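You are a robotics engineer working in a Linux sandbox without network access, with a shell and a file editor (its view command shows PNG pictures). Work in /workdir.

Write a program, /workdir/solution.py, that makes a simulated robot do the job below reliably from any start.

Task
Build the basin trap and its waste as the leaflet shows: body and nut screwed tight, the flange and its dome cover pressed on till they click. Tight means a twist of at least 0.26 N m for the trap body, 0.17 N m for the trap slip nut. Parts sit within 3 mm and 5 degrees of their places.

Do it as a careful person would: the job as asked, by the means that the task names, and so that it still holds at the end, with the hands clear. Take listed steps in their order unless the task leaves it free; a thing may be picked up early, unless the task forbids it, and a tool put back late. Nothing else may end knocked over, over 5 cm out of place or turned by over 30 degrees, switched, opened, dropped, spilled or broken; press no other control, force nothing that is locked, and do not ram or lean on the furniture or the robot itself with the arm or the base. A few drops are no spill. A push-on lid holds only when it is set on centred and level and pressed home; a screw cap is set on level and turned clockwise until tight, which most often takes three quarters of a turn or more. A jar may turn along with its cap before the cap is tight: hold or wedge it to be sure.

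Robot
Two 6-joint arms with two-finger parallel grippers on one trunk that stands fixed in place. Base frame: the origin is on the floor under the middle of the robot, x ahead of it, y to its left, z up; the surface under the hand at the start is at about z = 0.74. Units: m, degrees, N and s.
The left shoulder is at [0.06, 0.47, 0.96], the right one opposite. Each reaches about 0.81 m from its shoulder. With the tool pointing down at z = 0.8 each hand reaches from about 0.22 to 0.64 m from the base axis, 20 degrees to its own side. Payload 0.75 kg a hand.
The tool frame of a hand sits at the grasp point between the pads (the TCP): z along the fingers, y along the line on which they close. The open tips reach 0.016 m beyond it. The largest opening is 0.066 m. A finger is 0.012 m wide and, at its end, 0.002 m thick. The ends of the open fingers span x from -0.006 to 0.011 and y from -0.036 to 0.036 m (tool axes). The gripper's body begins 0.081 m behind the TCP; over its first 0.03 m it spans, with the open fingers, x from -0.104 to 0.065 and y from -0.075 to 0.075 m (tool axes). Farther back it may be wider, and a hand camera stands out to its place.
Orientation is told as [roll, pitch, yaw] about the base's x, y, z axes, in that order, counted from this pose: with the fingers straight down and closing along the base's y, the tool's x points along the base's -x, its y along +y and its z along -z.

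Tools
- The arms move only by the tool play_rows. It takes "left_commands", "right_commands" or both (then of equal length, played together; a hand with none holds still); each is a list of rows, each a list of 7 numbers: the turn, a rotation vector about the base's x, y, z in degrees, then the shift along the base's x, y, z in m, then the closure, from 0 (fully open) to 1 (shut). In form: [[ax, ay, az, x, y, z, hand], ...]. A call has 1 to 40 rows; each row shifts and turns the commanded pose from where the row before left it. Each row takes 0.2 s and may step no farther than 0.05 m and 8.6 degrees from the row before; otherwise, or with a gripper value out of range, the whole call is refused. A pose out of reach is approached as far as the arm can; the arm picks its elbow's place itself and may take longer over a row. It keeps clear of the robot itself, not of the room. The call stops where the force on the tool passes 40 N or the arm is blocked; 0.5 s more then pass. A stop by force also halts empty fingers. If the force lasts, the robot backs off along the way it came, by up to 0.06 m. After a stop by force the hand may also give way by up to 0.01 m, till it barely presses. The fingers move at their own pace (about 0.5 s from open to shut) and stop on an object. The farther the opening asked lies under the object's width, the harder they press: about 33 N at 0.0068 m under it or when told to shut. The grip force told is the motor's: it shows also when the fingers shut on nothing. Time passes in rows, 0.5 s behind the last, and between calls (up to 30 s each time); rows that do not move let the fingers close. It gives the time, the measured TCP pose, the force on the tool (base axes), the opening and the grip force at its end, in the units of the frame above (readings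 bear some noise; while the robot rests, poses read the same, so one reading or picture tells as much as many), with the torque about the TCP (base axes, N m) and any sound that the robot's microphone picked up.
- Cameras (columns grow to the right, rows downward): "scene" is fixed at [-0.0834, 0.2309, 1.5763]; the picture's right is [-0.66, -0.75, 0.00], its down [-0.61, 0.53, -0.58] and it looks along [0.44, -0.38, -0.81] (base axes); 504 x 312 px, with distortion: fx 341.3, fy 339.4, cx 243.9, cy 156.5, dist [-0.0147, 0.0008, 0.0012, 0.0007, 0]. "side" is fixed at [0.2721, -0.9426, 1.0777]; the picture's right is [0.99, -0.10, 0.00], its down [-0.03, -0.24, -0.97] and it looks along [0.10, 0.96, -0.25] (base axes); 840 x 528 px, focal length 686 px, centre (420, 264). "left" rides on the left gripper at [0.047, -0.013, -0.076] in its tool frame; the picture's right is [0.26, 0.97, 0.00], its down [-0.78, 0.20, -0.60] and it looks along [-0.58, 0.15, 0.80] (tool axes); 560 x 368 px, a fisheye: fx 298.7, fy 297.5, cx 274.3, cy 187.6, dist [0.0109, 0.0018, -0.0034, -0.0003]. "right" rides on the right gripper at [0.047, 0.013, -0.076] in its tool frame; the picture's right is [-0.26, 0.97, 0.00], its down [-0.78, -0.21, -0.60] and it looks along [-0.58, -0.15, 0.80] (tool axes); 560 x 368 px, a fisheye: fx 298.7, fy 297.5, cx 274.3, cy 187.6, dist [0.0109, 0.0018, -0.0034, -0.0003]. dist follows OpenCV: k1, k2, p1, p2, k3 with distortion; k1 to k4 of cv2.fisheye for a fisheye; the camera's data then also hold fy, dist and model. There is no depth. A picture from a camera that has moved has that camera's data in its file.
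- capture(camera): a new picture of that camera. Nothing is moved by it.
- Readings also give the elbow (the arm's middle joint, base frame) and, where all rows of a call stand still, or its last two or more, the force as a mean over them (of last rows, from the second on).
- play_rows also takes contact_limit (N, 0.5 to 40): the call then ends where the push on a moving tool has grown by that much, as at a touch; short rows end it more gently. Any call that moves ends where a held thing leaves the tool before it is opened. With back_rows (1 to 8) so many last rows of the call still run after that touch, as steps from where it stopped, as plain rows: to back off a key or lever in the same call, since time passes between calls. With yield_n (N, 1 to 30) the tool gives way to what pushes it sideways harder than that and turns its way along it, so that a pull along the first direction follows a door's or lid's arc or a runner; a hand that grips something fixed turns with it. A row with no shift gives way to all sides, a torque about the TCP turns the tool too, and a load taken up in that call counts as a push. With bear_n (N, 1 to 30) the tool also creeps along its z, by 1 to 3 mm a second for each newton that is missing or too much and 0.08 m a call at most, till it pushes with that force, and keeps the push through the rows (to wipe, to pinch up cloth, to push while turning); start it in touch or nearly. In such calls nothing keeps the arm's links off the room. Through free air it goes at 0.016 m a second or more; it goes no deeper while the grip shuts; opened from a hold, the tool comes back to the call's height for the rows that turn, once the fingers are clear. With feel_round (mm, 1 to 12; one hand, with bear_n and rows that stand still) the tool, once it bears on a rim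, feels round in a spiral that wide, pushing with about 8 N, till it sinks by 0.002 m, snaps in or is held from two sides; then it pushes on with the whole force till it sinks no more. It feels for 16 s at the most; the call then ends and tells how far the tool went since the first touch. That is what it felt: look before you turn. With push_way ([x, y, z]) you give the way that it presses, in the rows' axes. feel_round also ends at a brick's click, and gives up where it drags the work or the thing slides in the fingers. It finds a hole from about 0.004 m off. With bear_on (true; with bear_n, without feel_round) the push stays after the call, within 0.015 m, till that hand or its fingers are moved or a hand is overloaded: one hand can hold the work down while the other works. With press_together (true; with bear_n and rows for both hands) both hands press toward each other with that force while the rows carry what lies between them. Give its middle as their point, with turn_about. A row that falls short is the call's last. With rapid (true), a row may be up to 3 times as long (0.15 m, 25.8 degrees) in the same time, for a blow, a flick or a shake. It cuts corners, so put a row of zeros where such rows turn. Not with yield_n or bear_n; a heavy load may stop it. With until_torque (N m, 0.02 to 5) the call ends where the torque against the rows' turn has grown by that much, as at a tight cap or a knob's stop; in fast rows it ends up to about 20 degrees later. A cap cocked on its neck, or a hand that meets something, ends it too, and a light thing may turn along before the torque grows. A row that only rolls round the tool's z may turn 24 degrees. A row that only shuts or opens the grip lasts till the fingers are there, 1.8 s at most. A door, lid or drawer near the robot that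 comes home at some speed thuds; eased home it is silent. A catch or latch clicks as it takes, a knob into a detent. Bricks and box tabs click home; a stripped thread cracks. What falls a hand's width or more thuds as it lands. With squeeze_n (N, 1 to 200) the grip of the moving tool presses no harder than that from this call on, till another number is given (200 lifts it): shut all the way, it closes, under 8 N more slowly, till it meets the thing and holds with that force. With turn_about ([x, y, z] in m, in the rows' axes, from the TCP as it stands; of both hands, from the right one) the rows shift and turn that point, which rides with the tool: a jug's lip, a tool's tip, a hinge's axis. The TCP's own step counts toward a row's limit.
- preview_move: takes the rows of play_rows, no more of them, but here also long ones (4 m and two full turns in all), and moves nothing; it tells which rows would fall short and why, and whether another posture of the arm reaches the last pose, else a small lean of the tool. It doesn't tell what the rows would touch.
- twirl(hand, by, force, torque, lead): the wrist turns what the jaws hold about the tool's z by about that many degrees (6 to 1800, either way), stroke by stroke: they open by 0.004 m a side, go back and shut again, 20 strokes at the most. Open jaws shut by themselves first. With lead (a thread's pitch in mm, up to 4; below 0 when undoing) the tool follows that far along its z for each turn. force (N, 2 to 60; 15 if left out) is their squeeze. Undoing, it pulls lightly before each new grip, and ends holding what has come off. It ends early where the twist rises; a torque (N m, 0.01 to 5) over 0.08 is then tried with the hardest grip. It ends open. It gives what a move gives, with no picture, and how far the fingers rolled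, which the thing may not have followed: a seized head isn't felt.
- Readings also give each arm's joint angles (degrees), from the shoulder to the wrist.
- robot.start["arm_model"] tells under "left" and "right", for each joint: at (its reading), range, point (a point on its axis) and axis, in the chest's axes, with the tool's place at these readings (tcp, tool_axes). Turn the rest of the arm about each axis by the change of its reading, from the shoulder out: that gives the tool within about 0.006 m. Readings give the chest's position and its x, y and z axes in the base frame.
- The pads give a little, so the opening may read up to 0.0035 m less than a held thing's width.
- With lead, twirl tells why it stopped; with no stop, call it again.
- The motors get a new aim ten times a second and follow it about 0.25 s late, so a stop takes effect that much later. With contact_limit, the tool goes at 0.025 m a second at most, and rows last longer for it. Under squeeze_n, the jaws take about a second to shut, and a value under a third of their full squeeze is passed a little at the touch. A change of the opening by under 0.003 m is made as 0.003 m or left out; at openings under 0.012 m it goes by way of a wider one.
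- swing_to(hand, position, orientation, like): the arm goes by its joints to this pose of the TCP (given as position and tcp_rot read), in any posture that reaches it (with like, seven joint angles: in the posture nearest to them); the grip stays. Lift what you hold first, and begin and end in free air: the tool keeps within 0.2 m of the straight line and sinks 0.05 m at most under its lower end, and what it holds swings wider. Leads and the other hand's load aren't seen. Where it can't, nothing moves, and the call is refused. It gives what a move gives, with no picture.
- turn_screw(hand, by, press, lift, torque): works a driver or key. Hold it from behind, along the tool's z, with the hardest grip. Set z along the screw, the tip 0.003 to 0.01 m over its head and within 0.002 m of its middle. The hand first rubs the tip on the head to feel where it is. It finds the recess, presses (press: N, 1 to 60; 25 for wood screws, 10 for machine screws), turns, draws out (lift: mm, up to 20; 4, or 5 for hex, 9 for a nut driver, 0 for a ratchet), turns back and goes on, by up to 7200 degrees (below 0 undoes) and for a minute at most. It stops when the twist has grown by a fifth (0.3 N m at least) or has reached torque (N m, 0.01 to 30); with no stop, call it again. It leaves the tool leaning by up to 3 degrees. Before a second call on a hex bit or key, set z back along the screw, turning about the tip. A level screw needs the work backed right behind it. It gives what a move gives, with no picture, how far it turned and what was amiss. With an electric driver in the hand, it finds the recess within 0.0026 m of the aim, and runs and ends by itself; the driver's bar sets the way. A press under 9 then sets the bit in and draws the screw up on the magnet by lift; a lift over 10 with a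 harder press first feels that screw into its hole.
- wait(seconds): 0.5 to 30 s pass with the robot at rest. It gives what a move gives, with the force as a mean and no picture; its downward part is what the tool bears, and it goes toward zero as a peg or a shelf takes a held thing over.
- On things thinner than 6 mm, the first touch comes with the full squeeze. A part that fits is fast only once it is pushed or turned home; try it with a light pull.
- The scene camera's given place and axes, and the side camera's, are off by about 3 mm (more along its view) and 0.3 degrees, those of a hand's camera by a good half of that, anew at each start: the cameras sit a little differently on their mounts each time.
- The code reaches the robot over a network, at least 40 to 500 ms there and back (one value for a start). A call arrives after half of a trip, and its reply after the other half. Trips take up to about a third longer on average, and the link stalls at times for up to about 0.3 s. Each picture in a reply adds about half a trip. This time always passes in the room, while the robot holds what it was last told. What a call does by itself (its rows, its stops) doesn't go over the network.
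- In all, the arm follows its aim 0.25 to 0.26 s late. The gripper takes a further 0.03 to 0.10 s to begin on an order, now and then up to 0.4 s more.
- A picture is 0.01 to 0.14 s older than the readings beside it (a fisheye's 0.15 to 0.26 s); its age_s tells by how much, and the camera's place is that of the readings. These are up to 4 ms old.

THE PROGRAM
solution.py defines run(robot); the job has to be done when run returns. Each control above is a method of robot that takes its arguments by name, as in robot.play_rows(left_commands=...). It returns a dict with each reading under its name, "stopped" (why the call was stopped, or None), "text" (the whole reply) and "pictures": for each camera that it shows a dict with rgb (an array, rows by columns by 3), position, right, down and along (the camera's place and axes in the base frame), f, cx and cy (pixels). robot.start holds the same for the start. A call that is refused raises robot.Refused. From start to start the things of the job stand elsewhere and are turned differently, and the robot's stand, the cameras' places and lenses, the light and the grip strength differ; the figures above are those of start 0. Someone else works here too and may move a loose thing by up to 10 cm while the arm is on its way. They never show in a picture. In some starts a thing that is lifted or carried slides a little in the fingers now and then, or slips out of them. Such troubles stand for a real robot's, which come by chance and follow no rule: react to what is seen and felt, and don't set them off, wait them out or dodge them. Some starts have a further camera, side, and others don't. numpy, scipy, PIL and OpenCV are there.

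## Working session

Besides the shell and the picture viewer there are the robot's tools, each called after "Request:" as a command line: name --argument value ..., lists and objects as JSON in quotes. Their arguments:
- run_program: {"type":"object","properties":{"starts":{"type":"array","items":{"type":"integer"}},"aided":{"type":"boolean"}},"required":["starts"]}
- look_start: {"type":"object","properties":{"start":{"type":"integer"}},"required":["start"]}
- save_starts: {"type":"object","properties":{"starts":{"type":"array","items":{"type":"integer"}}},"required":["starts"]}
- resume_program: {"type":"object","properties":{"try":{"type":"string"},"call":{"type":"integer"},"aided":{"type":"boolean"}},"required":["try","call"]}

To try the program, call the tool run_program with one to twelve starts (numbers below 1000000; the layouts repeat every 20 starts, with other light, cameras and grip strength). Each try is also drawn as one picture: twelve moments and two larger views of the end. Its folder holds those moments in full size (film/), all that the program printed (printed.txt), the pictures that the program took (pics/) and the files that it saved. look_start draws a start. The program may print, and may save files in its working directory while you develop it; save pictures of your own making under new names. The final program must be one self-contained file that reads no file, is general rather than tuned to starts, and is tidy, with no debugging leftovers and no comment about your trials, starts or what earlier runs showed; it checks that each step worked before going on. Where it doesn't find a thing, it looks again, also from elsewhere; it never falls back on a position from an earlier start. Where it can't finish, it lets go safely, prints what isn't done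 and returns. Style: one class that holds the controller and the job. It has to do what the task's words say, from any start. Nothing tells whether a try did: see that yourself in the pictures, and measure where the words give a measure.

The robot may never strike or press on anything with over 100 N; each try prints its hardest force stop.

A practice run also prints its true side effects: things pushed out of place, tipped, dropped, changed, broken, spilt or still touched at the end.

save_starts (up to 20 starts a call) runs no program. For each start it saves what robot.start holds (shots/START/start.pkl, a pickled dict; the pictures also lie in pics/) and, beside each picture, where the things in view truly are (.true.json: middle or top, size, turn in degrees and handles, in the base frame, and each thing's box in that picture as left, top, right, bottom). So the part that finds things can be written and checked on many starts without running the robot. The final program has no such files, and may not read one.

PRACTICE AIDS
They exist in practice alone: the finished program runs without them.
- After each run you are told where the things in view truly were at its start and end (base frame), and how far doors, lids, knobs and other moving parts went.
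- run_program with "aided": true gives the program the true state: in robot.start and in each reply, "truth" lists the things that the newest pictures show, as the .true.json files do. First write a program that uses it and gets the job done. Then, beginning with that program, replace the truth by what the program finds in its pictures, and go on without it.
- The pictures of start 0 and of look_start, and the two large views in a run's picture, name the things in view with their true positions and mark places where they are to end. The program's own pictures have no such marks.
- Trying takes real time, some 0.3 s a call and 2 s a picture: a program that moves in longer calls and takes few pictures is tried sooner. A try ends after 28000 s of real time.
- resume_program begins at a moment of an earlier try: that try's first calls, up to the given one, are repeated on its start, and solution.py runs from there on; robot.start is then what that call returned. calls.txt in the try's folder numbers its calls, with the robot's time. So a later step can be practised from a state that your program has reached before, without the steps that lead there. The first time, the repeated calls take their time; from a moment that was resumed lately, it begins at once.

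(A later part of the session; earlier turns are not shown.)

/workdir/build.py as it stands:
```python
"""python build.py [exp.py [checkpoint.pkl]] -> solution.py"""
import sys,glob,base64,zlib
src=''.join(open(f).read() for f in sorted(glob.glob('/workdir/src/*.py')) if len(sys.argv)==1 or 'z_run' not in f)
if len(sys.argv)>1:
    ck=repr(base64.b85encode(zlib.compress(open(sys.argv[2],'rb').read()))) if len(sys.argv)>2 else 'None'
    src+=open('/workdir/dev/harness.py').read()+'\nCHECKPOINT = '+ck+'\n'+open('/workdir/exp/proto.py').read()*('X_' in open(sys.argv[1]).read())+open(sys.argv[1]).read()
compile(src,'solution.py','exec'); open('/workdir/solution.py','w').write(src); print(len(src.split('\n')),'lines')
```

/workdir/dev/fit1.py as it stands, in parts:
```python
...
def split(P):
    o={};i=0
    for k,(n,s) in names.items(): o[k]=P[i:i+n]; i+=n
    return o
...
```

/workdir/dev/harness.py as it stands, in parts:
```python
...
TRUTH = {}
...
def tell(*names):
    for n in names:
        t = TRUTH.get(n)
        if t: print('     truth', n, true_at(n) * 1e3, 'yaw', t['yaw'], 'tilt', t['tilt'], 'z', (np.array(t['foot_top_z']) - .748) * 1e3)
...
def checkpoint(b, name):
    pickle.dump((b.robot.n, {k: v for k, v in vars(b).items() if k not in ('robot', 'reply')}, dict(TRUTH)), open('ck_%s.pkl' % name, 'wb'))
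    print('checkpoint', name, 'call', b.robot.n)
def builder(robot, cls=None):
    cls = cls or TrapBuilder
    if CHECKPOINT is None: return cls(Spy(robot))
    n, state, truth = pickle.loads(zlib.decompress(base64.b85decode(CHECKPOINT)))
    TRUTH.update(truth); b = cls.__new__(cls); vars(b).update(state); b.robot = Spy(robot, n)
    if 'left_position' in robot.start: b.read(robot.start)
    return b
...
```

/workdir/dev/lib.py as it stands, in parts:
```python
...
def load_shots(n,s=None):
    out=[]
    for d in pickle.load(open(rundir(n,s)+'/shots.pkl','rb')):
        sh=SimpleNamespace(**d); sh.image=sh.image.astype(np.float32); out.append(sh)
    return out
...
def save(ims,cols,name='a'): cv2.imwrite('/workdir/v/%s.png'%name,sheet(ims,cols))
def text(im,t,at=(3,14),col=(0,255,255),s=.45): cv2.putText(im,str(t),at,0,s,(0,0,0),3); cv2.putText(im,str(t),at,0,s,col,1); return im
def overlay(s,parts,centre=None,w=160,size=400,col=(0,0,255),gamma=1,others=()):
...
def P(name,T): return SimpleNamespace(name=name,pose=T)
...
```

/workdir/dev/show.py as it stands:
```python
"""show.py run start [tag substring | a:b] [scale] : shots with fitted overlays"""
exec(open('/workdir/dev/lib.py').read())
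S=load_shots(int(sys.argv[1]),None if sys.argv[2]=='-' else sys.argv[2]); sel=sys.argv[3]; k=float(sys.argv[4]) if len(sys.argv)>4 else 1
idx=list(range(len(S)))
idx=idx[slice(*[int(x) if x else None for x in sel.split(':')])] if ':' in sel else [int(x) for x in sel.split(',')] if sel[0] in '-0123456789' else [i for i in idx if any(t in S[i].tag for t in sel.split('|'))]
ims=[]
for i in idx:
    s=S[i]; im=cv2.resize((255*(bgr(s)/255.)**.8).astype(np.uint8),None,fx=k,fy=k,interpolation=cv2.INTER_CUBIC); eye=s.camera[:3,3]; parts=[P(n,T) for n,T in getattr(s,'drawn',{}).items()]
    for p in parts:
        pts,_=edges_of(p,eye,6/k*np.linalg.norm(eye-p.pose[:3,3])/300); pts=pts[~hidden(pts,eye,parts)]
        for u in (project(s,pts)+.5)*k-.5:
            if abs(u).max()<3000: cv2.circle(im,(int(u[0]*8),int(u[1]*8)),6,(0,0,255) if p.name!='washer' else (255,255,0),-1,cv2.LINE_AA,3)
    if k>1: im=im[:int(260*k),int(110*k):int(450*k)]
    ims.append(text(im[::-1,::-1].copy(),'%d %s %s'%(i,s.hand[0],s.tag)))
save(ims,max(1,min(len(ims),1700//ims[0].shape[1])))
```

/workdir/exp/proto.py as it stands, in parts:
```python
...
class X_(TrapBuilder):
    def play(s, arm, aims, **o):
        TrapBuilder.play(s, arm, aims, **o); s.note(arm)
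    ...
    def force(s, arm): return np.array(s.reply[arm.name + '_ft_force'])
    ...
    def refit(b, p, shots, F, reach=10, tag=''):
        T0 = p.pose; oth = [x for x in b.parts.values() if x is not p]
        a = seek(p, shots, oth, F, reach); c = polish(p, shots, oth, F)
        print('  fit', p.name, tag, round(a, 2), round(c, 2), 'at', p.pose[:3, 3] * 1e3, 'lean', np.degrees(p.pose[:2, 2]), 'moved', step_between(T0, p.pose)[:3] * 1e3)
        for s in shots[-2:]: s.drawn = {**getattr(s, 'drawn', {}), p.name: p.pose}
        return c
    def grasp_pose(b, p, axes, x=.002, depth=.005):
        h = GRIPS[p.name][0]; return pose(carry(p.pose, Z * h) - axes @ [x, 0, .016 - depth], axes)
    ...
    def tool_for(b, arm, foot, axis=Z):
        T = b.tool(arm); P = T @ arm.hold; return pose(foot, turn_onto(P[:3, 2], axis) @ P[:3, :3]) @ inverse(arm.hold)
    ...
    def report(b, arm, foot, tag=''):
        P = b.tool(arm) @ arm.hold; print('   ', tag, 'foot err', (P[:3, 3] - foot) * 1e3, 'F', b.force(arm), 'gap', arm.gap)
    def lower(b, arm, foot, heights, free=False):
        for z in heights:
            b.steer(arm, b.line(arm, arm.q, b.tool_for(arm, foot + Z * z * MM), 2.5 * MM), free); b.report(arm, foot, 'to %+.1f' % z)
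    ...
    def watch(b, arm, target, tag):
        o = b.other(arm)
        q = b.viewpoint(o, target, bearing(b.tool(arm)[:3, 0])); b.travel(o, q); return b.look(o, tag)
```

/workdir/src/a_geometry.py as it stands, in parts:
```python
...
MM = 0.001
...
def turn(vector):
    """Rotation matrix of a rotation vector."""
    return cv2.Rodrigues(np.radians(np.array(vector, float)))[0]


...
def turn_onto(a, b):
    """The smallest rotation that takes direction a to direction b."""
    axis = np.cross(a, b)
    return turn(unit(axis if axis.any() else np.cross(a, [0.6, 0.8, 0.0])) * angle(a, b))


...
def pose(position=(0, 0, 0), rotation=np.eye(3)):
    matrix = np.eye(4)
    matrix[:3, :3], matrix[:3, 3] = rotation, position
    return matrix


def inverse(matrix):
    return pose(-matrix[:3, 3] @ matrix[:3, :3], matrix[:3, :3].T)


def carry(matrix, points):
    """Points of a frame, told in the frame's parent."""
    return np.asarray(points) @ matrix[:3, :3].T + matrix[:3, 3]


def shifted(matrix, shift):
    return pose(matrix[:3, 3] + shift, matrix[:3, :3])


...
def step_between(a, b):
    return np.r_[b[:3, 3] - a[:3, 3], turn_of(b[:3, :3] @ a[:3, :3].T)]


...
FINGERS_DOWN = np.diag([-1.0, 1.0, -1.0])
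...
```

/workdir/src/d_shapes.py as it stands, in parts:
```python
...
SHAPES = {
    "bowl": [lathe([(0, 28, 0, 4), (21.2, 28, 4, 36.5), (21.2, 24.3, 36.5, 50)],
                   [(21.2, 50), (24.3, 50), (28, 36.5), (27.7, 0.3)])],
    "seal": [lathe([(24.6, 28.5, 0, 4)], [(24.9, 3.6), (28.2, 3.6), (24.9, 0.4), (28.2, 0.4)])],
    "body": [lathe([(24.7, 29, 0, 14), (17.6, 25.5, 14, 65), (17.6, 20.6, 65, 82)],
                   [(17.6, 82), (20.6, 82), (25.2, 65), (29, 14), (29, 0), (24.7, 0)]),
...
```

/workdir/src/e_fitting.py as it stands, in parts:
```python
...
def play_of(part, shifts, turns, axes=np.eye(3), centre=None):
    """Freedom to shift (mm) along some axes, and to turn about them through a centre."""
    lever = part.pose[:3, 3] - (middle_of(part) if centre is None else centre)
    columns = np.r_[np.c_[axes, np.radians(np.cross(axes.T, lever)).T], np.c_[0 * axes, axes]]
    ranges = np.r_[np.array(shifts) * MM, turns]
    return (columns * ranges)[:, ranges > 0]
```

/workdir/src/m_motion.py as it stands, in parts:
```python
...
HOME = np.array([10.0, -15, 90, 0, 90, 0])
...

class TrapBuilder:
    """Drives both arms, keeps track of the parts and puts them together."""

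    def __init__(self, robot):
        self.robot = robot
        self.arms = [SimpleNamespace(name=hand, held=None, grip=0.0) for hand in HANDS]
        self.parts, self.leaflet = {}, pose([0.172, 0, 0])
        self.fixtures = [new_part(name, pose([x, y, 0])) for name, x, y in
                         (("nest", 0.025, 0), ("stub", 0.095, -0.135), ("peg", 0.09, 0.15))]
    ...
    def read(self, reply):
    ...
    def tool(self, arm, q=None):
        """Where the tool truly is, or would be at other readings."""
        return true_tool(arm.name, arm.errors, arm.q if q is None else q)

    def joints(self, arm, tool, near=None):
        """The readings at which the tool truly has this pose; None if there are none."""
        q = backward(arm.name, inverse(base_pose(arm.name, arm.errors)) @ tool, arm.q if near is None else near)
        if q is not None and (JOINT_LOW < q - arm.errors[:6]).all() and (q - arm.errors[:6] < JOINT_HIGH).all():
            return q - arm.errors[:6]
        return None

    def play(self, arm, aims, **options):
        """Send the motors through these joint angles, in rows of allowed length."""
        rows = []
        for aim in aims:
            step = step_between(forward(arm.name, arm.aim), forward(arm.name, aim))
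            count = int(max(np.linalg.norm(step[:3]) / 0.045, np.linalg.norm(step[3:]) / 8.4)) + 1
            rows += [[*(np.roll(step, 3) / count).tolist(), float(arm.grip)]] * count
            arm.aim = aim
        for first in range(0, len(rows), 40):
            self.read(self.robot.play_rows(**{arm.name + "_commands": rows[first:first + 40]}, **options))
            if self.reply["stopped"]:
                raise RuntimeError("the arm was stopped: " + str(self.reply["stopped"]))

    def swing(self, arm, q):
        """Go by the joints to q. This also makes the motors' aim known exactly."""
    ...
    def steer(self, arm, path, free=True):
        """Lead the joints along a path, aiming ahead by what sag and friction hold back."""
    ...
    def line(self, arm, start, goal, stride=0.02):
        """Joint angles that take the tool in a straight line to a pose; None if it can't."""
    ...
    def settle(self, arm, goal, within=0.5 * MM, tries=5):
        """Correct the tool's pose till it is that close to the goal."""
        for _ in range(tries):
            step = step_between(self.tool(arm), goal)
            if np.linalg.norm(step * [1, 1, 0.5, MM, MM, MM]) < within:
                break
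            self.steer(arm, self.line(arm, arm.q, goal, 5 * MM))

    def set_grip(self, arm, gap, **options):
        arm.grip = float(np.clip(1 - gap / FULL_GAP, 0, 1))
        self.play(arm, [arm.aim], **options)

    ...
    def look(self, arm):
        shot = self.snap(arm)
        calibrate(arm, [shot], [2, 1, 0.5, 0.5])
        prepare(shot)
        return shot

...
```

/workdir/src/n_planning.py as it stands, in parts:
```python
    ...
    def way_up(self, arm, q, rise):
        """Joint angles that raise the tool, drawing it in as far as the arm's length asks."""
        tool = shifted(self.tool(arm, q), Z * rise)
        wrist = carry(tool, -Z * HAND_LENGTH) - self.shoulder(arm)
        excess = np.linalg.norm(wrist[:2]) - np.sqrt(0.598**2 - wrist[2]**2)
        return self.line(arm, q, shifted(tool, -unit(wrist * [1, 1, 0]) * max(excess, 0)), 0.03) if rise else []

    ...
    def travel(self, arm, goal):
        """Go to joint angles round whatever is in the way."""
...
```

```bash
cd /workdir && python - <<'E'
import re
s=open('src/m_motion.py').read()
s=s.replace('''            if self.reply["stopped"]:
                raise RuntimeError("the arm was stopped: " + str(self.reply["stopped"]))
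''','''            if self.reply["stopped"]:
                arm.aim = arm.q
                raise Setback("the arm was stopped: " + str(self.reply["stopped"]))
''')
s=s.replace('''class TrapBuilder:''','''class Setback(Exception):
    """A step did not go as planned."""


class TrapBuilder:''')
open('src/m_motion.py','w').write(s)
s=open('src/n_planning.py').read().replace('RuntimeError','Setback'); open('src/n_planning.py','w').write(s)
E
cat > exp/e3.py <<'E'
def experiment(robot):
    b=builder(robot,X_); L,R=b.arms; p=b.parts['seal']
    axes=FINGERS_DOWN
    T=b.grasp_pose(p,axes,.002,.003)
    b.travel(L,b.joints(L,shifted(T,Z*.04),HOME)); s=b.look(L,'hover'); b.refit(p,[s],play_of(p,[3,3,0],[0,0,0]))
    T=b.grasp_pose(p,axes,.002,.003)
    b.settle(L,shifted(T,Z*.012),MM,2); b.settle(L,T,.5*MM,4); print('at grasp',step_between(b.tool(L),T)[:3]*1e3)
    b.watch(L,p.pose[:3,3],'side open'); b.look(L,'open'); tell('seal')
    for g in (60,56.5,53,50,46):
        b.set_grip(L,g*MM); print(g,'gap',L.gap,'force',b.reply['left_grasp_force'],'F',b.force(L),'tool',step_between(T,b.tool(L))[:3]*1e3)
        b.look(L,'g%g'%g); b.look(R,'side g%g'%g); tell('seal'); print(TRUTH['seal']['size'])
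    b.steer(L,b.way_up(L,L.q,.02)); print('gap',L.gap); b.look(L,'up'); b.look(R,'side up'); tell('seal')
E
python build.py exp/e3.py runs/009_start0/ck_bowl.pkl
```

```text
959 lines
```

Request:
resume_program --try "009_start0" --call 76 --aided true

```text
start 0: the program ran to its end; ended at 199 s after 29 calls; force stops 0; side effects: none; picture: runs/010_start0/film.png
truly, at the start (base frame, m): trap bowl middle [0.298, -0.126, 0.773], turned -74.0 degrees; large trap seal middle [0.319, 0.054, 0.757], turned -91.0 degrees; trap inlet pipe middle [0.5, -0.082, 0.8], turned 155.0 degrees; trap cone washer middle [0.386, 0.153, 0.758], turned -91.0 degrees; trap slip ring middle [0.306, 0.155, 0.756], turned -91.0 degrees; hair catcher basket middle [0.533, 0.115, 0.767], turned -171.0 degrees; trap body middle [0.484, -0.222, 0.789], turned -91.0 degrees; trap slip nut middle [0.294, -0.03, 0.76], turned -161.0 degrees; basin waste flange middle [0.452, -0.327, 0.771], turned -118.0 degrees; waste dome cover middle [0.359, -0.381, 0.747], turned -157.0 degrees; teal work board middle [0.392, -0.072, 0.753], turned -91.0 degrees; basin trap leaflet middle [0.686, -0.196, 0.873], turned -87.0 degrees
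truly, at the end (base frame, m): trap bowl middle [0.358, -0.011, 0.773], turned -72.0 degrees; large trap seal middle [0.319, 0.055, 0.757], turned -91.0 degrees; trap inlet pipe middle [0.5, -0.082, 0.8], turned 155.0 degrees; trap cone washer middle [0.387, 0.153, 0.758], turned -91.0 degrees; trap slip ring middle [0.307, 0.155, 0.756], turned -91.0 degrees; hair catcher basket middle [0.533, 0.115, 0.767], turned -171.0 degrees; trap body middle [0.484, -0.222, 0.789], turned -91.0 degrees; trap slip nut middle [0.29, -0.239, 0.76], turned 178.0 degrees; basin waste flange middle [0.452, -0.327, 0.771], turned -118.0 degrees; waste dome cover middle [0.359, -0.381, 0.747], turned -157.0 degrees; teal work board middle [0.392, -0.072, 0.753], turned -91.0 degrees; basin trap leaflet middle [0.686, -0.196, 0.873], turned -87.0 degrees
  fit seal  0.26 0.89 at [-75.16 124.97   7.  ] lean [0. 0.] moved [0.33 0.02 0.  ]
at grasp [1.86 0.74 0.22]
     truth seal [-74.19 124.72   9.  ] yaw -91.0 tilt 0 z [ 7. 11.]
60 gap 0.0598 force 0.1 F [ 0.5 -1.8  1.1] tool [-0.55 -0.05 -0.42]
     truth seal [-74.19 124.72   9.  ] yaw -91.0 tilt 0 z [ 7. 11.]
[0.057, 0.057, 0.004]
56.5 gap 0.056 force 0.4 F [ 1.2 -1.5  0.6] tool [-0.44 -0.04 -0.52]
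     truth seal [-74.19 124.72   9.  ] yaw -91.0 tilt 0 z [ 7. 11.]
[0.057, 0.057, 0.004]
53 gap 0.0514 force 1.5 F [-0.2 -0.7  0.6] tool [-0.43 -0.07 -0.52]
     truth seal [-74.19 124.72   9.  ] yaw -91.0 tilt 0 z [ 7. 11.]
[0.057, 0.057, 0.004]
50 gap 0.049 force 0.0 F [-3.3  2.9  0.2] tool [-0.83  0.25 -0.47]
     truth seal [-75.19 124.71   9.  ] yaw -91.0 tilt 0 z [ 7. 11.]
[0.057, 0.057, 0.004]
46 gap 0.0455 force 1.9 F [ 0.3 -1.3  3.4] tool [-0.53  0.08 -0.28]
     truth seal [-75.19 124.71   9.  ] yaw -91.0 tilt 0 z [ 7. 11.]
[0.057, 0.057, 0.004]
gap 0.0451
     truth seal [-75.21 125.71   9.  ] yaw -91.0 tilt 0 z [ 7. 11.]
cpu 1.2 calls 44 pictures 15
```

```bash
cd /workdir && python dev/show.py 10 0 "2,5,7,11,13,1,8,12,14" 1
```

```text
(no output)
```

View /workdir/v/a.png

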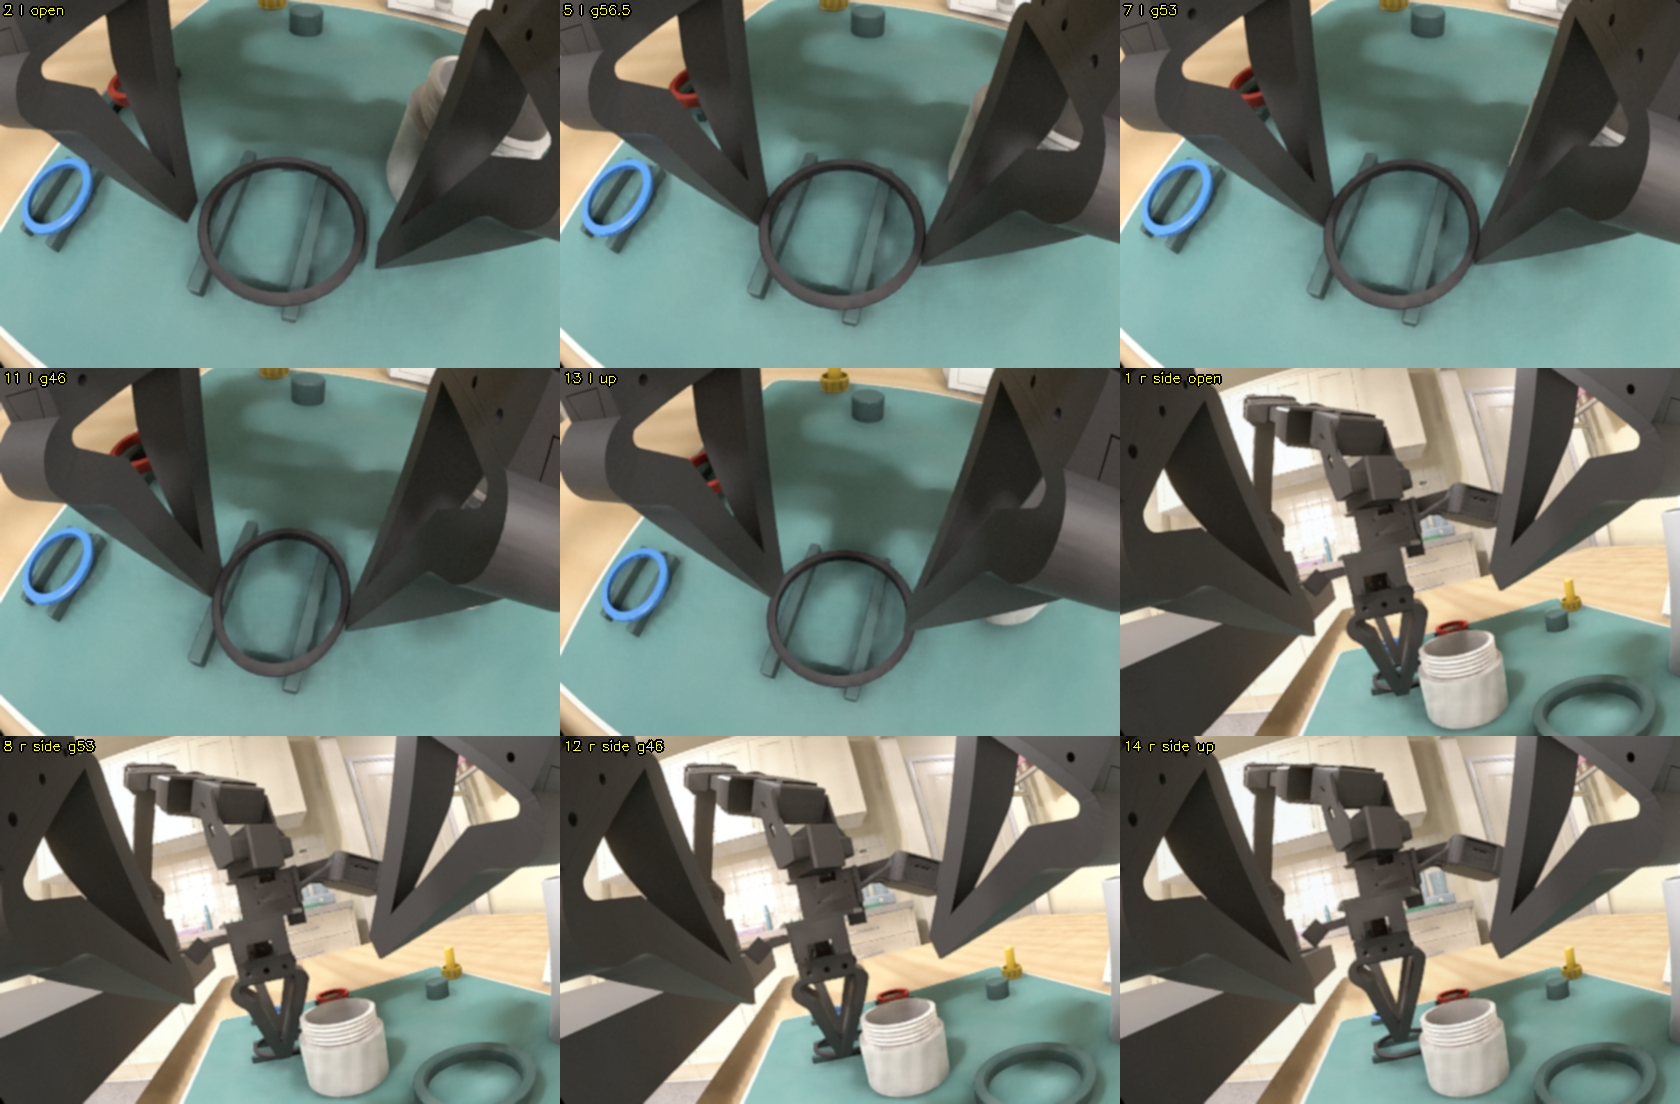

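```bash
cd /workdir && cat >> exp/proto.py <<'E'
    def pinch(b, arm, n, ang, below=.001, sq=15, lean=0):
        """wall grip; ang = yaw of the tool about z"""
        p = b.parts[n]; bore, rad = SHAPES[n][0].tubes[0, 0], SHAPES[n][0].tubes[:, 1].max(); axes = turn(Z * ang) @ turn(X * lean) @ FINGERS_DOWN
        side = 1 if arm.name == 'left' else -1
        G = lambda: pose(p.pose[:3, 3] + side * turn(Z * ang) @ Y * (bore + rad) / 2 - Z * below - axes @ [.0035, 0, .016], axes)
        b.travel(arm, b.joints(arm, shifted(G(), Z * .04), HOME)); s = b.look(arm, n + ' hover'); b.refit(p, [s], play_of(p, [3, 3, 0], [0, 0, 0]))
        b.set_grip(arm, .014); T = G()
        b.settle(arm, shifted(T, Z * .012), MM, 2); b.settle(arm, T, .6 * MM, 4); print('  at grasp', step_between(b.tool(arm), T)[:3] * 1e3)
        b.set_grip(arm, 0, squeeze_n=sq); b.play(arm, [arm.aim] * 3); print('  gap', arm.gap, 'force', b.reply[arm.name + '_grasp_force'])
        arm.held, arm.hold = p, inverse(b.tool(arm)) @ p.pose
        b.steer(arm, b.way_up(arm, arm.q, .03)); print('  gap', arm.gap); b.inring(arm); tell(n)
    def inring(b, arm, shots=None):
        p = arm.held; shots = shots or [b.look(arm, p.name + ' held')]; T = b.tool(arm); p.pose = T @ arm.hold
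        b.refit(p, shots, play_of(p, [2, .7, 1], [12, 4, 0], T[:3, :3], carry(T, [.0035, 0, .013])), 20, 'in hand')
        b.refit(p, shots, play_of(p, [2, .7, 1], [4, 3, 0], T[:3, :3], carry(T, [.0035, 0, .013])), 10, 'in hand')
        arm.hold = inverse(T) @ p.pose; print('    hold: foot', arm.hold[:3, 3] * 1e3, 'axis', np.degrees(arm.hold[:2, 2]), 'gap', arm.gap)
E
cat > exp/e3.py <<'E'
def experiment(robot):
    b=builder(robot,X_); L,R=b.arms; p=b.parts['bowl']
    b.pinch(L,'seal',0,below=.0005)
    foot=p.pose[:3,3]+Z*.0365
    b.travel(L,b.joints(L,b.tool_for(L,foot+Z*.03),HOME)); s=b.look(L,'seal over bowl'); b.inring(L,[s]); b.refit(p,[s],play_of(p,[2,2,0],[0,0,0])); foot=p.pose[:3,3]+Z*.0365
    o=b.watch(L,foot+Z*.02,'seal side'); tell('seal'); b.inring(L,[s,o]); checkpoint(b,'over')
    b.lower(L,foot,[20,17],True); b.settle(L,b.tool_for(L,foot+Z*.0155),.3*MM); b.report(L,foot); b.look(R,'seal side'); b.look(L,'seal low'); tell('seal','bowl')
    L.held=None; b.set_grip(L,.014,squeeze_n=200); b.look(R,'released'); b.look(L,'released'); tell('seal','bowl')
    b.steer(L,b.way_up(L,L.q,.03)); b.look(R,'up'); b.look(L,'up'); tell('seal','bowl')
E
python build.py exp/e3.py runs/009_start0/ck_bowl.pkl
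```

```text
972 lines
```

Request:
resume_program --try "009_start0" --call 76 --aided true

```text
start 0: the program ran to its end; ended at 189 s after 14 calls; force stops 0; side effects: bt seal is still touched; picture: runs/011_start0/film.png
truly, at the start (base frame, m): trap bowl middle [0.298, -0.126, 0.773], turned -74.0 degrees; large trap seal middle [0.319, 0.054, 0.757], turned -91.0 degrees; trap inlet pipe middle [0.5, -0.082, 0.8], turned 155.0 degrees; trap cone washer middle [0.386, 0.153, 0.758], turned -91.0 degrees; trap slip ring middle [0.306, 0.155, 0.756], turned -91.0 degrees; hair catcher basket middle [0.533, 0.115, 0.767], turned -171.0 degrees; trap body middle [0.484, -0.222, 0.789], turned -91.0 degrees; trap slip nut middle [0.294, -0.03, 0.76], turned -161.0 degrees; basin waste flange middle [0.452, -0.327, 0.771], turned -118.0 degrees; waste dome cover middle [0.359, -0.381, 0.747], turned -157.0 degrees; teal work board middle [0.392, -0.072, 0.753], turned -91.0 degrees; basin trap leaflet middle [0.686, -0.196, 0.873], turned -87.0 degrees
truly, at the end (base frame, m): trap bowl middle [0.355, -0.008, 0.773], turned -72.0 degrees; large trap seal middle [0.356, -0.009, 0.818], turned -92.0 degrees; trap inlet pipe middle [0.5, -0.082, 0.8], turned 155.0 degrees; trap cone washer middle [0.387, 0.153, 0.758], turned -91.0 degrees; trap slip ring middle [0.307, 0.155, 0.756], turned -91.0 degrees; hair catcher basket middle [0.533, 0.115, 0.767], turned -171.0 degrees; trap body middle [0.484, -0.222, 0.789], turned -91.0 degrees; trap slip nut middle [0.29, -0.239, 0.76], turned 178.0 degrees; basin waste flange middle [0.452, -0.327, 0.771], turned -118.0 degrees; waste dome cover middle [0.359, -0.381, 0.747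], turned -157.0 degrees; teal work board middle [0.392, -0.072, 0.753], turned -91.0 degrees; basin trap leaflet middle [0.686, -0.196, 0.873], turned -87.0 degrees
  fit seal  0.26 0.87 at [-75.38 125.25   7.  ] lean [0. 0.] moved [0.11 0.3  0.  ]
  at grasp [ 0.12  0.08 -0.49]
  gap 0.0035 force 17.6
  gap 0.0035
  fit seal in hand 0.34 0.85 at [-77.37 127.28  34.  ] lean [ 0.37 -0.14] moved [-0.83  0.35  0.91]
  fit seal in hand 0.34 0.83 at [-77.35 127.26  33.95] lean [ 0.11 -0.13] moved [ 0.02 -0.02 -0.06]
    hold: foot [  4.01 -26.06  15.14] axis [0.19 0.4 ] gap 0.0035
     truth seal [-76.22 126.69  35.  ] yaw -92.0 tilt 0 z [33. 37.]
  fit seal in hand 0.36 0.8 at [-37.92  63.3   68.8 ] lean [-0.09 -0.2 ] moved [ 0.03 -0.2   0.11]
  fit seal in hand 0.36 0.82 at [-37.94  63.32  68.9 ] lean [ 0.18 -0.31] moved [-0.02  0.02  0.1 ]
    hold: foot [  4.   -26.24  14.93] axis [ 0.   -0.12] gap 0.0035
  fit bowl  0.32 0.88 at [-38.87  64.13   0.  ] lean [0. 0.] moved [-0.94  0.45  0.  ]
solution.py:769: RuntimeWarning: invalid value encountered in sqrt
  excess = np.linalg.norm(wrist[:2]) - np.sqrt(0.598**2 - wrist[2]**2)
Traceback (most recent call last):
  File "solution.py", line 874, in run
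    try: experiment(robot)
         ~~~~~~~~~~^^^^^^^
  File "solution.py", line 968, in experiment
    o=b.watch(L,foot+Z*.02,'seal side'); tell('seal'); b.inring(L,[s,o]); checkpoint(b,'over')
  File "solution.py", line 946, in watch
    q = b.viewpoint(o, target, bearing(b.tool(arm)[:3, 0])); b.travel(o, q); return b.look(o, tag)
  File "solution.py", line 814, in viewpoint
    if self.clearance(arm, q) > 0.02 and self.route(arm, q):
                                         ~~~~~~~~~~^^^^^^^^
  File "solution.py", line 779, in route
    out, back = self.way_up(arm, arm.q, first), self.way_up(arm, goal, last)
                ~~~~~~~~~~~^^^^^^^^^^^^^^^^^^^
  File "solution.py", line 770, in way_up
    return self.line(arm, q, shifted(tool, -unit(wrist * [1, 1, 0]) * max(excess, 0)), 0.03) if rise else []
           ~~~~~~~~~^^^^^^^^^^^^^^^^^^^^^^^^^^^^^^^^^^^^^^^^^^^^^^^^^^^^^^^^^^^^^^^^^^^^^^^^
  File "solution.py", line 667, in line
    count = int(max(np.linalg.norm(step[:3]) / stride, np.linalg.norm(step[3:]) / 8)) + 1
            ~~~^^^^^^^^^^^^^^^^^^^^^^^^^^^^^^^^^^^^^^^^^^^^^^^^^^^^^^^^^^^^^^^^^^^^^^
ValueError: cannot convert float NaN to integer

cpu 0.6 calls 26 pictures 3
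```

```bash
cd /workdir && cat > dev/rows.py <<'E'
import pickle,sys,glob,numpy as np
np.set_printoptions(precision=1,suppress=True,linewidth=200)
L=pickle.load(open(glob.glob('/workdir/runs/%03d_start%s'%(int(sys.argv[1]),sys.argv[2].replace('-','*')))[0]+'/log.pkl','rb'))
a,b=int(sys.argv[3]),int(sys.argv[4]); what=sys.argv[5:] 
for name,kw,r,n in L:
    if not a<=n<=b or name=='stiff': continue
    if name=='capture': print(n,name,kw,[(t['name'],t['centre']) for t in r.get('truth',[]) if any(w in t['name'] for w in what)]); continue
    h='left' if 'left_commands' in kw or kw.get('hand')=='left' else 'right'
    print(n,name,h,{k:v for k,v in kw.items() if 'commands' not in k},'pos',np.array(r[h+'_position'])*1e3,'F',r[h+'_ft_force'],'T',r[h+'_torque'],'gap',r[h+'_finger_gap'],r.get('stopped') or '')
    if 'rows' in what and h+'_commands' in kw: print(np.cumsum(np.array(kw[h+'_commands'])[:,3:6],0).T*1e3)
E
python dev/rows.py 11 0 76 90 bowl rows
```

```text
76 start right {} pos [ 375.3 -414.6 1153.7] F [0.5, -0.2, 0.0] T [0.0, -0.03, -0.02] gap 0.0658 
77 play_rows left {} pos [328.2  91.3 805.7] F [-3.0, 3.4, 0.3] T [-0.14, -0.04, 0.03] gap 0.0661 
[[   5.4   19.5   31.3   40.8   47.7   52.    53.7   52.7   48.9   42.6   33.6   22.1    8.3   -7.7  -25.8  -45.6  -45.6  -45.6  -45.7]
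 [  -2.   -22.9  -45.1  -68.4  -92.5 -117.2 -142.1 -167.  -191.6 -215.5 -238.5 -260.3 -280.6 -299.1 -315.7 -330.1 -330.1 -330.1 -327.6]
 [  -0.6  -17.3  -35.2  -54.3  -74.4  -95.5 -117.6 -140.5 -164.3 -188.8 -213.9 -239.7 -265.9 -292.5 -319.5 -346.6 -346.6 -346.6 -342.1]]
78 capture {'camera': 'left'} [('trap bowl', [0.355, -0.008, 0.773])]
79 play_rows left {} pos [327.8  91.2 806.2] F [-3.1, 3.9, -0.7] T [-0.09, -0.1, -0.02] gap 0.0143 
[[0.]
 [0.]
 [0.]]
80 play_rows left {} pos [325.2  92.2 777.8] F [-0.6, 0.8, -0.1] T [-0.05, -0.1, -0.02] gap 0.0143 
[[ -3.4  -3.6  -3.8  -3.9  -4.1  -4.3  -4.3  -4.3  -1. ]
 [  4.    4.1   4.3   4.4   4.5   4.7   4.7   4.7   0.9]
 [-10.3 -15.  -19.6 -24.3 -29.  -33.7 -33.7 -33.7 -24.9]]
81 play_rows left {} pos [326.3  91.2 779.2] F [2.2, -3.4, -0.6] T [0.09, 0.04, -0.01] gap 0.0143 
[[ 2.5  3.4  4.2  4.2  4.2  0.5]
 [-3.4 -3.5 -3.7 -3.7 -3.7 -0.6]
 [ 6.5  9.1 11.6 11.6 11.6  2.8]]
82 play_rows left {} pos [326.2  91.4 770.3] F [-0.3, 0.2, 2.2] T [-0.01, -0.04, -0.05] gap 0.0143 
[[ -2.3  -1.9  -1.5  -1.5  -1.5   0.7]
 [  4.2   4.6   4.9   4.9   4.9  -0. ]
 [-11.6 -15.8 -20.  -20.  -20.  -10.3]]
83 play_rows left {} pos [326.3  91.6 770.3] F [0.4, -1.2, 1.1] T [0.09, 0.01, -0.04] gap 0.0143 
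[[0.9 1.8 1.8 1.8 0.2]
 [0.  0.5 0.5 0.5 0.1]
 [5.3 5.8 5.8 5.8 0.1]]
84 play_rows left {} pos [327.   91.8 771.3] F [0.7, -1.2, 0.2] T [0.16, 0.07, -0.03] gap 0.0143 
[[ 0.8  1.7  1.7  1.7  0.2]
 [ 0.5  0.8  0.8  0.8  0.1]
 [-3.3 -2.8 -2.8 -2.8  0.1]]
85 play_rows left {'squeeze_n': 15} pos [326.9  91.7 771.3] F [2.2, -1.2, 0.3] T [0.08, 0.02, 0.0] gap 0.0035 
[[0.]
 [0.]
 [0.]]
86 play_rows left {} pos [326.9  91.7 771.3] F [1.6, -1.4, -0.2] T [0.1, 0.0, 0.0] gap 0.0035 
[[0. 0. 0.]
 [0. 0. 0.]
 [0. 0. 0.]]
87 play_rows left {} pos [325.5  93.  797.7] F [1.4, -1.5, -1.6] T [0.08, 0.0, 0.0] gap 0.0035 
[[ 2.4  1.9  1.3  1.3  1.3 -0.9]
 [-4.5 -4.1 -3.7 -3.7 -3.7  0.1]
 [10.1 25.1 40.1 40.1 40.1 30.3]]
88 capture {'camera': 'left'} [('trap bowl', [0.355, -0.008, 0.773])]
89 play_rows left {} pos [363.8  28.2 832. ] F [-3.2, 3.0, -1.6] T [-0.12, -0.07, -0.02] gap 0.0035 
[[  1.5   0.9   0.4   3.2   8.7  14.   18.9  23.6  28.   32.1  35.9  35.9  35.9  37.4]
 [ -2.9  -2.4  -1.9  -8.5 -17.4 -26.  -34.3 -42.1 -49.7 -56.8 -63.5 -63.5 -63.5 -63.1]
 [  7.7  23.9  40.2  25.   25.7  26.2  26.7  27.   27.2  27.3  27.3  27.3  27.3  34.1]]
90 capture {'camera': 'left'} [('trap bowl', [0.355, -0.008, 0.773])]
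```

```bash
cd /workdir && sed -i 's/np.sqrt(0.598\*\*2 - wrist\[2\]\*\*2)/np.sqrt(max(0.598**2 - wrist[2]**2, 0))/' src/n_planning.py && python build.py exp/e3.py runs/009_start0/ck_bowl.pkl
```

```text
972 lines
```

Request:
resume_program --try "009_start0" --call 76 --aided true

```text
start 0: the program ran to its end; ended at 212 s after 29 calls; force stops 0; side effects: none; picture: runs/012_start0/film.png
truly, at the start (base frame, m): trap bowl middle [0.298, -0.126, 0.773], turned -74.0 degrees; large trap seal middle [0.319, 0.054, 0.757], turned -91.0 degrees; trap inlet pipe middle [0.5, -0.082, 0.8], turned 155.0 degrees; trap cone washer middle [0.386, 0.153, 0.758], turned -91.0 degrees; trap slip ring middle [0.306, 0.155, 0.756], turned -91.0 degrees; hair catcher basket middle [0.533, 0.115, 0.767], turned -171.0 degrees; trap body middle [0.484, -0.222, 0.789], turned -91.0 degrees; trap slip nut middle [0.294, -0.03, 0.76], turned -161.0 degrees; basin waste flange middle [0.452, -0.327, 0.771], turned -118.0 degrees; waste dome cover middle [0.359, -0.381, 0.747], turned -157.0 degrees; teal work board middle [0.392, -0.072, 0.753], turned -91.0 degrees; basin trap leaflet middle [0.686, -0.196, 0.873], turned -87.0 degrees
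truly, at the end (base frame, m): trap bowl middle [0.355, -0.008, 0.773], turned -73.0 degrees; large trap seal middle [0.355, -0.007, 0.798], turned -91.0 degrees; trap inlet pipe middle [0.5, -0.082, 0.8], turned 155.0 degrees; trap cone washer middle [0.387, 0.153, 0.758], turned -91.0 degrees; trap slip ring middle [0.307, 0.155, 0.756], turned -91.0 degrees; hair catcher basket middle [0.533, 0.115, 0.767], turned -171.0 degrees; trap body middle [0.484, -0.222, 0.789], turned -91.0 degrees; trap slip nut middle [0.29, -0.239, 0.76], turned 178.0 degrees; basin waste flange middle [0.452, -0.327, 0.771], turned -118.0 degrees; waste dome cover middle [0.359, -0.381, 0.747], turned -157.0 degrees; teal work board middle [0.392, -0.072, 0.753], turned -91.0 degrees; basin trap leaflet middle [0.686, -0.196, 0.873], turned -87.0 degrees
  fit seal  0.26 0.85 at [-75.44 125.34   7.  ] lean [0. 0.] moved [0.05 0.39 0.  ]
  at grasp [0.38 0.31 0.63]
  gap 0.0035 force 17.4
  gap 0.0035
  fit seal in hand 0.32 0.78 at [-74.51 125.57  35.75] lean [-1.02  0.95] moved [ 0.14  0.66 -0.24]
  fit seal in hand 0.32 0.82 at [-74.62 125.69  36.05] lean [0.48 1.05] moved [-0.11  0.12  0.3 ]
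    hold: foot [  4.06 -26.11  14.98] axis [-0.5   1.09] gap 0.0035
     truth seal [-74.21 125.72  38.  ] yaw -91.0 tilt 0 z [36. 40.]
  fit seal in hand 0.35 0.81 at [-37.25  63.41  70.23] lean [-1.95 -0.64] moved [ 0.26 -0.35  0.47]
  fit seal in hand 0.36 0.79 at [-37.35  63.46  70.37] lean [-0.67 -0.55] moved [-0.09  0.05  0.13]
    hold: foot [  3.9  -26.39  14.37] axis [-0.16  0.42] gap 0.0035
  fit bowl  0.27 0.86 at [-38.79  64.16   0.  ] lean [0. 0.] moved [-0.86  0.48  0.  ]
     truth seal [-36.09  62.38  72.  ] yaw -91.0 tilt 1 z [70. 75.]
  fit seal in hand 0.22 0.71 at [-37.26  63.47  70.43] lean [-1.51 -0.38] moved [-0.23  0.42 -0.4 ]
  fit seal in hand 0.24 0.72 at [-37.42  63.57  70.63] lean [-0.04 -0.14] moved [-0.16  0.1   0.21]
    hold: foot [  4.28 -25.88  14.56] axis [-0.79  0.73] gap 0.0035
checkpoint over call 90
    to +20.0 foot err [ 0.43  0.26 17.81] F [-1.2  2.6 -0.9] gap 0.0035
    to +17.0 foot err [-0.03 -0.3  16.88] F [-0.8  0.8 -1. ] gap 0.0035
     foot err [ 0.02  0.82 13.86] F [ 2.5 -4.  -0.2] gap 0.0035
     truth seal [-38.13  64.34  52.  ] yaw -91.0 tilt 1 z [49. 55.]
     truth bowl [-38.11  63.34  25.  ] yaw -73.0 tilt 0 z [ 0. 50.]
     truth seal [-38.13  64.34  50.  ] yaw -91.0 tilt 0 z [48. 52.]
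     truth bowl [-38.11  63.34  25.  ] yaw -73.0 tilt 0 z [ 0. 50.]
     truth seal [-38.13  64.34  50.  ] yaw -91.0 tilt 0 z [48. 52.]
     truth bowl [-38.11  63.34  25.  ] yaw -73.0 tilt 0 z [ 0. 50.]
cpu 1.7 calls 49 pictures 10
```

```bash
cd /workdir && cat > dev/zoom.py <<'E'
"""zoom.py run start sel x y z(mm) [w] : crops round a point"""
exec(open('/workdir/dev/lib.py').read())
S=load_shots(int(sys.argv[1]),None if sys.argv[2]=='-' else sys.argv[2]); sel=sys.argv[3]; c=np.array([float(x) for x in sys.argv[4:7]])*MM; w=int(sys.argv[7]) if len(sys.argv)>7 else 180
idx=list(range(len(S)))
idx=idx[slice(*[int(x) if x else None for x in sel.split(':')])] if ':' in sel else [int(x) for x in sel.split(',')] if sel[0] in '-0123456789' else [i for i in idx if any(t in S[i].tag for t in sel.split('|'))]
n=len(idx); size=540 if n<=3 else 400
save([text(overlay(S[i],[P(n,T) for n,T in getattr(S[i],'drawn',{}).items()]*('d' in sys.argv[8:]),c,w,size,gamma=.8),'%d %s %s'%(i,S[i].hand[0],S[i].tag)) for i in idx],min(n,4))
E
python dev/zoom.py 12 0 4,8,9 -38.8 64 48 200
```

```text
(no output)
```

View /workdir/v/a.png

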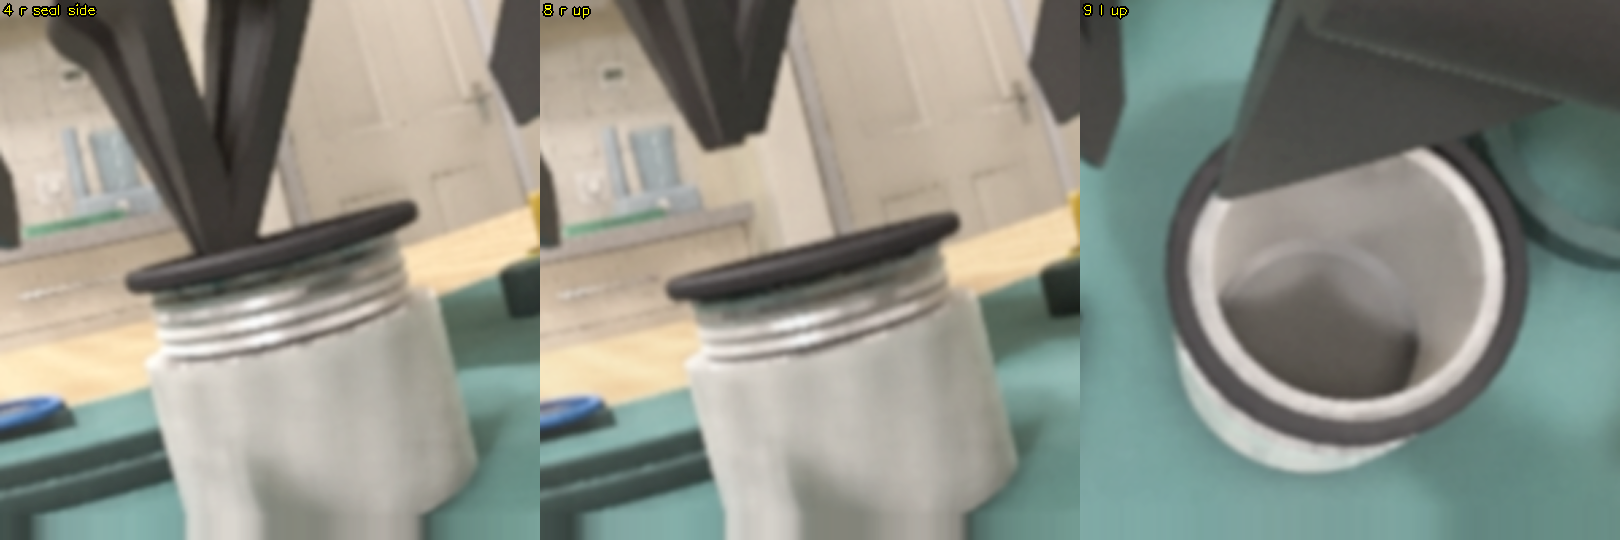

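```bash
cd /workdir && cat >> exp/proto.py <<'E'
    def tips(b, arm, point, axes=None):
        axes = b.tool(arm)[:3, :3] if axes is None else axes; axes = turn_onto(axes[:, 2], -Z) @ axes
        return pose(point - axes @ [.0035, 0, .016], axes)
    def push(b, arm, base, heights, tag=''):
        for z in heights:
            b.steer(arm, b.line(arm, arm.q, b.tips(arm, base + Z * z * MM), 2.5 * MM), False)
            print('   ', tag, 'tips to', z, 'at', (carry(b.tool(arm), [.0035, 0, .016]) - base) * 1e3, 'F', b.force(arm), 'gap', arm.gap)
E
cat > exp/e3.py <<'E'
def experiment(robot):
    b=builder(robot,X_); L,R=b.arms; p=b.parts['bowl']; foot=p.pose[:3,3]+Z*.0365; base=p.pose[:3,3]
    b.lower(L,foot,[20,17],True); b.settle(L,b.tool_for(L,foot+Z*.0155),.3*MM); b.report(L,foot); tell('seal','bowl')
    L.held=None; b.set_grip(L,.014,squeeze_n=200)
    b.steer(L,b.way_up(L,L.q,.015)); b.set_grip(L,.051); b.settle(L,b.tips(L,base+Z*.06),MM,2); b.settle(L,b.tips(L,base+Z*.056),.3*MM); b.look(R,'over'); b.look(L,'over'); tell('seal','bowl')
    for z in (52,49,46,43,40,38):
        b.push(L,base,[z]); b.look(R,'push %d'%z); tell('seal','bowl')
    b.set_grip(L,.057); b.steer(L,b.way_up(L,L.q,.03)); b.look(R,'up'); b.look(L,'up'); tell('seal','bowl')
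    b.parts['seal'].pose=pose(foot); b.travel(L,HOME); b.travel(R,HOME); checkpoint(b,'seal')
E
python build.py exp/e3.py runs/012_start0/ck_over.pkl
```

```text
979 lines
```

Request:
resume_program --try "012_start0" --call 90 --aided true

```text
start 0: the program ran to its end; ended at 259 s after 37 calls; force stops 0; side effects: none; picture: runs/013_start0/film.png
truly, at the start (base frame, m): trap bowl middle [0.298, -0.126, 0.773], turned -74.0 degrees; large trap seal middle [0.319, 0.054, 0.757], turned -91.0 degrees; trap inlet pipe middle [0.5, -0.082, 0.8], turned 155.0 degrees; trap cone washer middle [0.386, 0.153, 0.758], turned -91.0 degrees; trap slip ring middle [0.306, 0.155, 0.756], turned -91.0 degrees; hair catcher basket middle [0.533, 0.115, 0.767], turned -171.0 degrees; trap body middle [0.484, -0.222, 0.789], turned -91.0 degrees; trap slip nut middle [0.294, -0.03, 0.76], turned -161.0 degrees; basin waste flange middle [0.452, -0.327, 0.771], turned -118.0 degrees; waste dome cover middle [0.359, -0.381, 0.747], turned -157.0 degrees; teal work board middle [0.392, -0.072, 0.753], turned -91.0 degrees; basin trap leaflet middle [0.686, -0.196, 0.873], turned -87.0 degrees
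truly, at the end (base frame, m): trap bowl middle [0.356, -0.009, 0.773], turned -72.0 degrees; large trap seal middle [0.356, -0.009, 0.796], turned -91.0 degrees; trap inlet pipe middle [0.5, -0.082, 0.8], turned 155.0 degrees; trap cone washer middle [0.387, 0.153, 0.758], turned -91.0 degrees; trap slip ring middle [0.307, 0.155, 0.756], turned -91.0 degrees; hair catcher basket middle [0.533, 0.115, 0.767], turned -171.0 degrees; trap body middle [0.484, -0.222, 0.789], turned -91.0 degrees; trap slip nut middle [0.29, -0.239, 0.76], turned 178.0 degrees; basin waste flange middle [0.452, -0.327, 0.771], turned -118.0 degrees; waste dome cover middle [0.359, -0.381, 0.747], turned -157.0 degrees
    to +20.0 foot err [ 0.31  0.37 17.8 ] F [-1.3  2.3 -0.2] gap 0.0035
    to +17.0 foot err [-0.28  0.09 15.83] F [ 2.5 -4.  -0.6] gap 0.0035
     foot err [ 0.27  0.1  14.38] F [ 1.4 -3.5  0.2] gap 0.0035
     truth seal [-37.11  63.36  52.  ] yaw -91.0 tilt 1 z [49. 55.]
     truth bowl [-38.11  63.34  25.  ] yaw -72.0 tilt 0 z [ 0. 50.]
     truth seal [-37.11  63.36  50.  ] yaw -91.0 tilt 1 z [48. 53.]
     truth bowl [-38.11  63.34  25.  ] yaw -72.0 tilt 0 z [ 0. 50.]
     tips to 52 at [-0.25  1.57 52.05] F [-4.3  5.7 -1.6] gap 0.0514
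     truth seal [-37.11  63.36  50.  ] yaw -91.0 tilt 1 z [48. 53.]
     truth bowl [-38.11  63.34  25.  ] yaw -72.0 tilt 0 z [ 0. 50.]
     tips to 49 at [-0.11 -0.69 52.19] F [-1.4  3.  -1.4] gap 0.0514
     truth seal [-37.11  63.36  50.  ] yaw -91.0 tilt 1 z [48. 53.]
     truth bowl [-38.11  63.34  25.  ] yaw -72.0 tilt 0 z [ 0. 50.]
     tips to 46 at [ 0.59 -0.29 50.4 ] F [ 1.7 -0.4  3.1] gap 0.0514
     truth seal [-37.11  63.36  50.  ] yaw -91.0 tilt 2 z [47. 52.]
     truth bowl [-38.11  63.34  25.  ] yaw -72.0 tilt 0 z [ 0. 50.]
     tips to 43 at [ 0.85 -0.67 50.25] F [ 1.9 -2.7  5.9] gap 0.0514
     truth seal [-37.09  62.36  49.  ] yaw -91.0 tilt 2 z [46. 52.]
     truth bowl [-38.11  63.34  25.  ] yaw -72.0 tilt 0 z [ 0. 50.]
     tips to 40 at [ 0.97 -1.44 49.49] F [-1.2  1.5  0.7] gap 0.0514
     truth seal [-37.09  62.36  48.  ] yaw -91.0 tilt 1 z [46. 51.]
     truth bowl [-37.09  62.36  25.  ] yaw -72.0 tilt 0 z [ 0. 50.]
     tips to 38 at [ 1.63 -2.5  49.14] F [-2.3  3.8  3.3] gap 0.0514
     truth seal [-37.09  62.36  48.  ] yaw -91.0 tilt 1 z [45. 51.]
     truth bowl [-37.09  62.36  25.  ] yaw -72.0 tilt 0 z [ 0. 50.]
     truth seal [-37.09  62.36  48.  ] yaw -91.0 tilt 1 z [45. 51.]
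     truth bowl [-37.09  62.36  25.  ] yaw -72.0 tilt 0 z [ 0. 50.]
checkpoint seal call 127
cpu 1.0 calls 65 pictures 10
```

```bash
cd /workdir && python dev/zoom.py 13 0 0,3,5,7,8,1,9 -38.8 64 48 200
```

```text
(no output)
```

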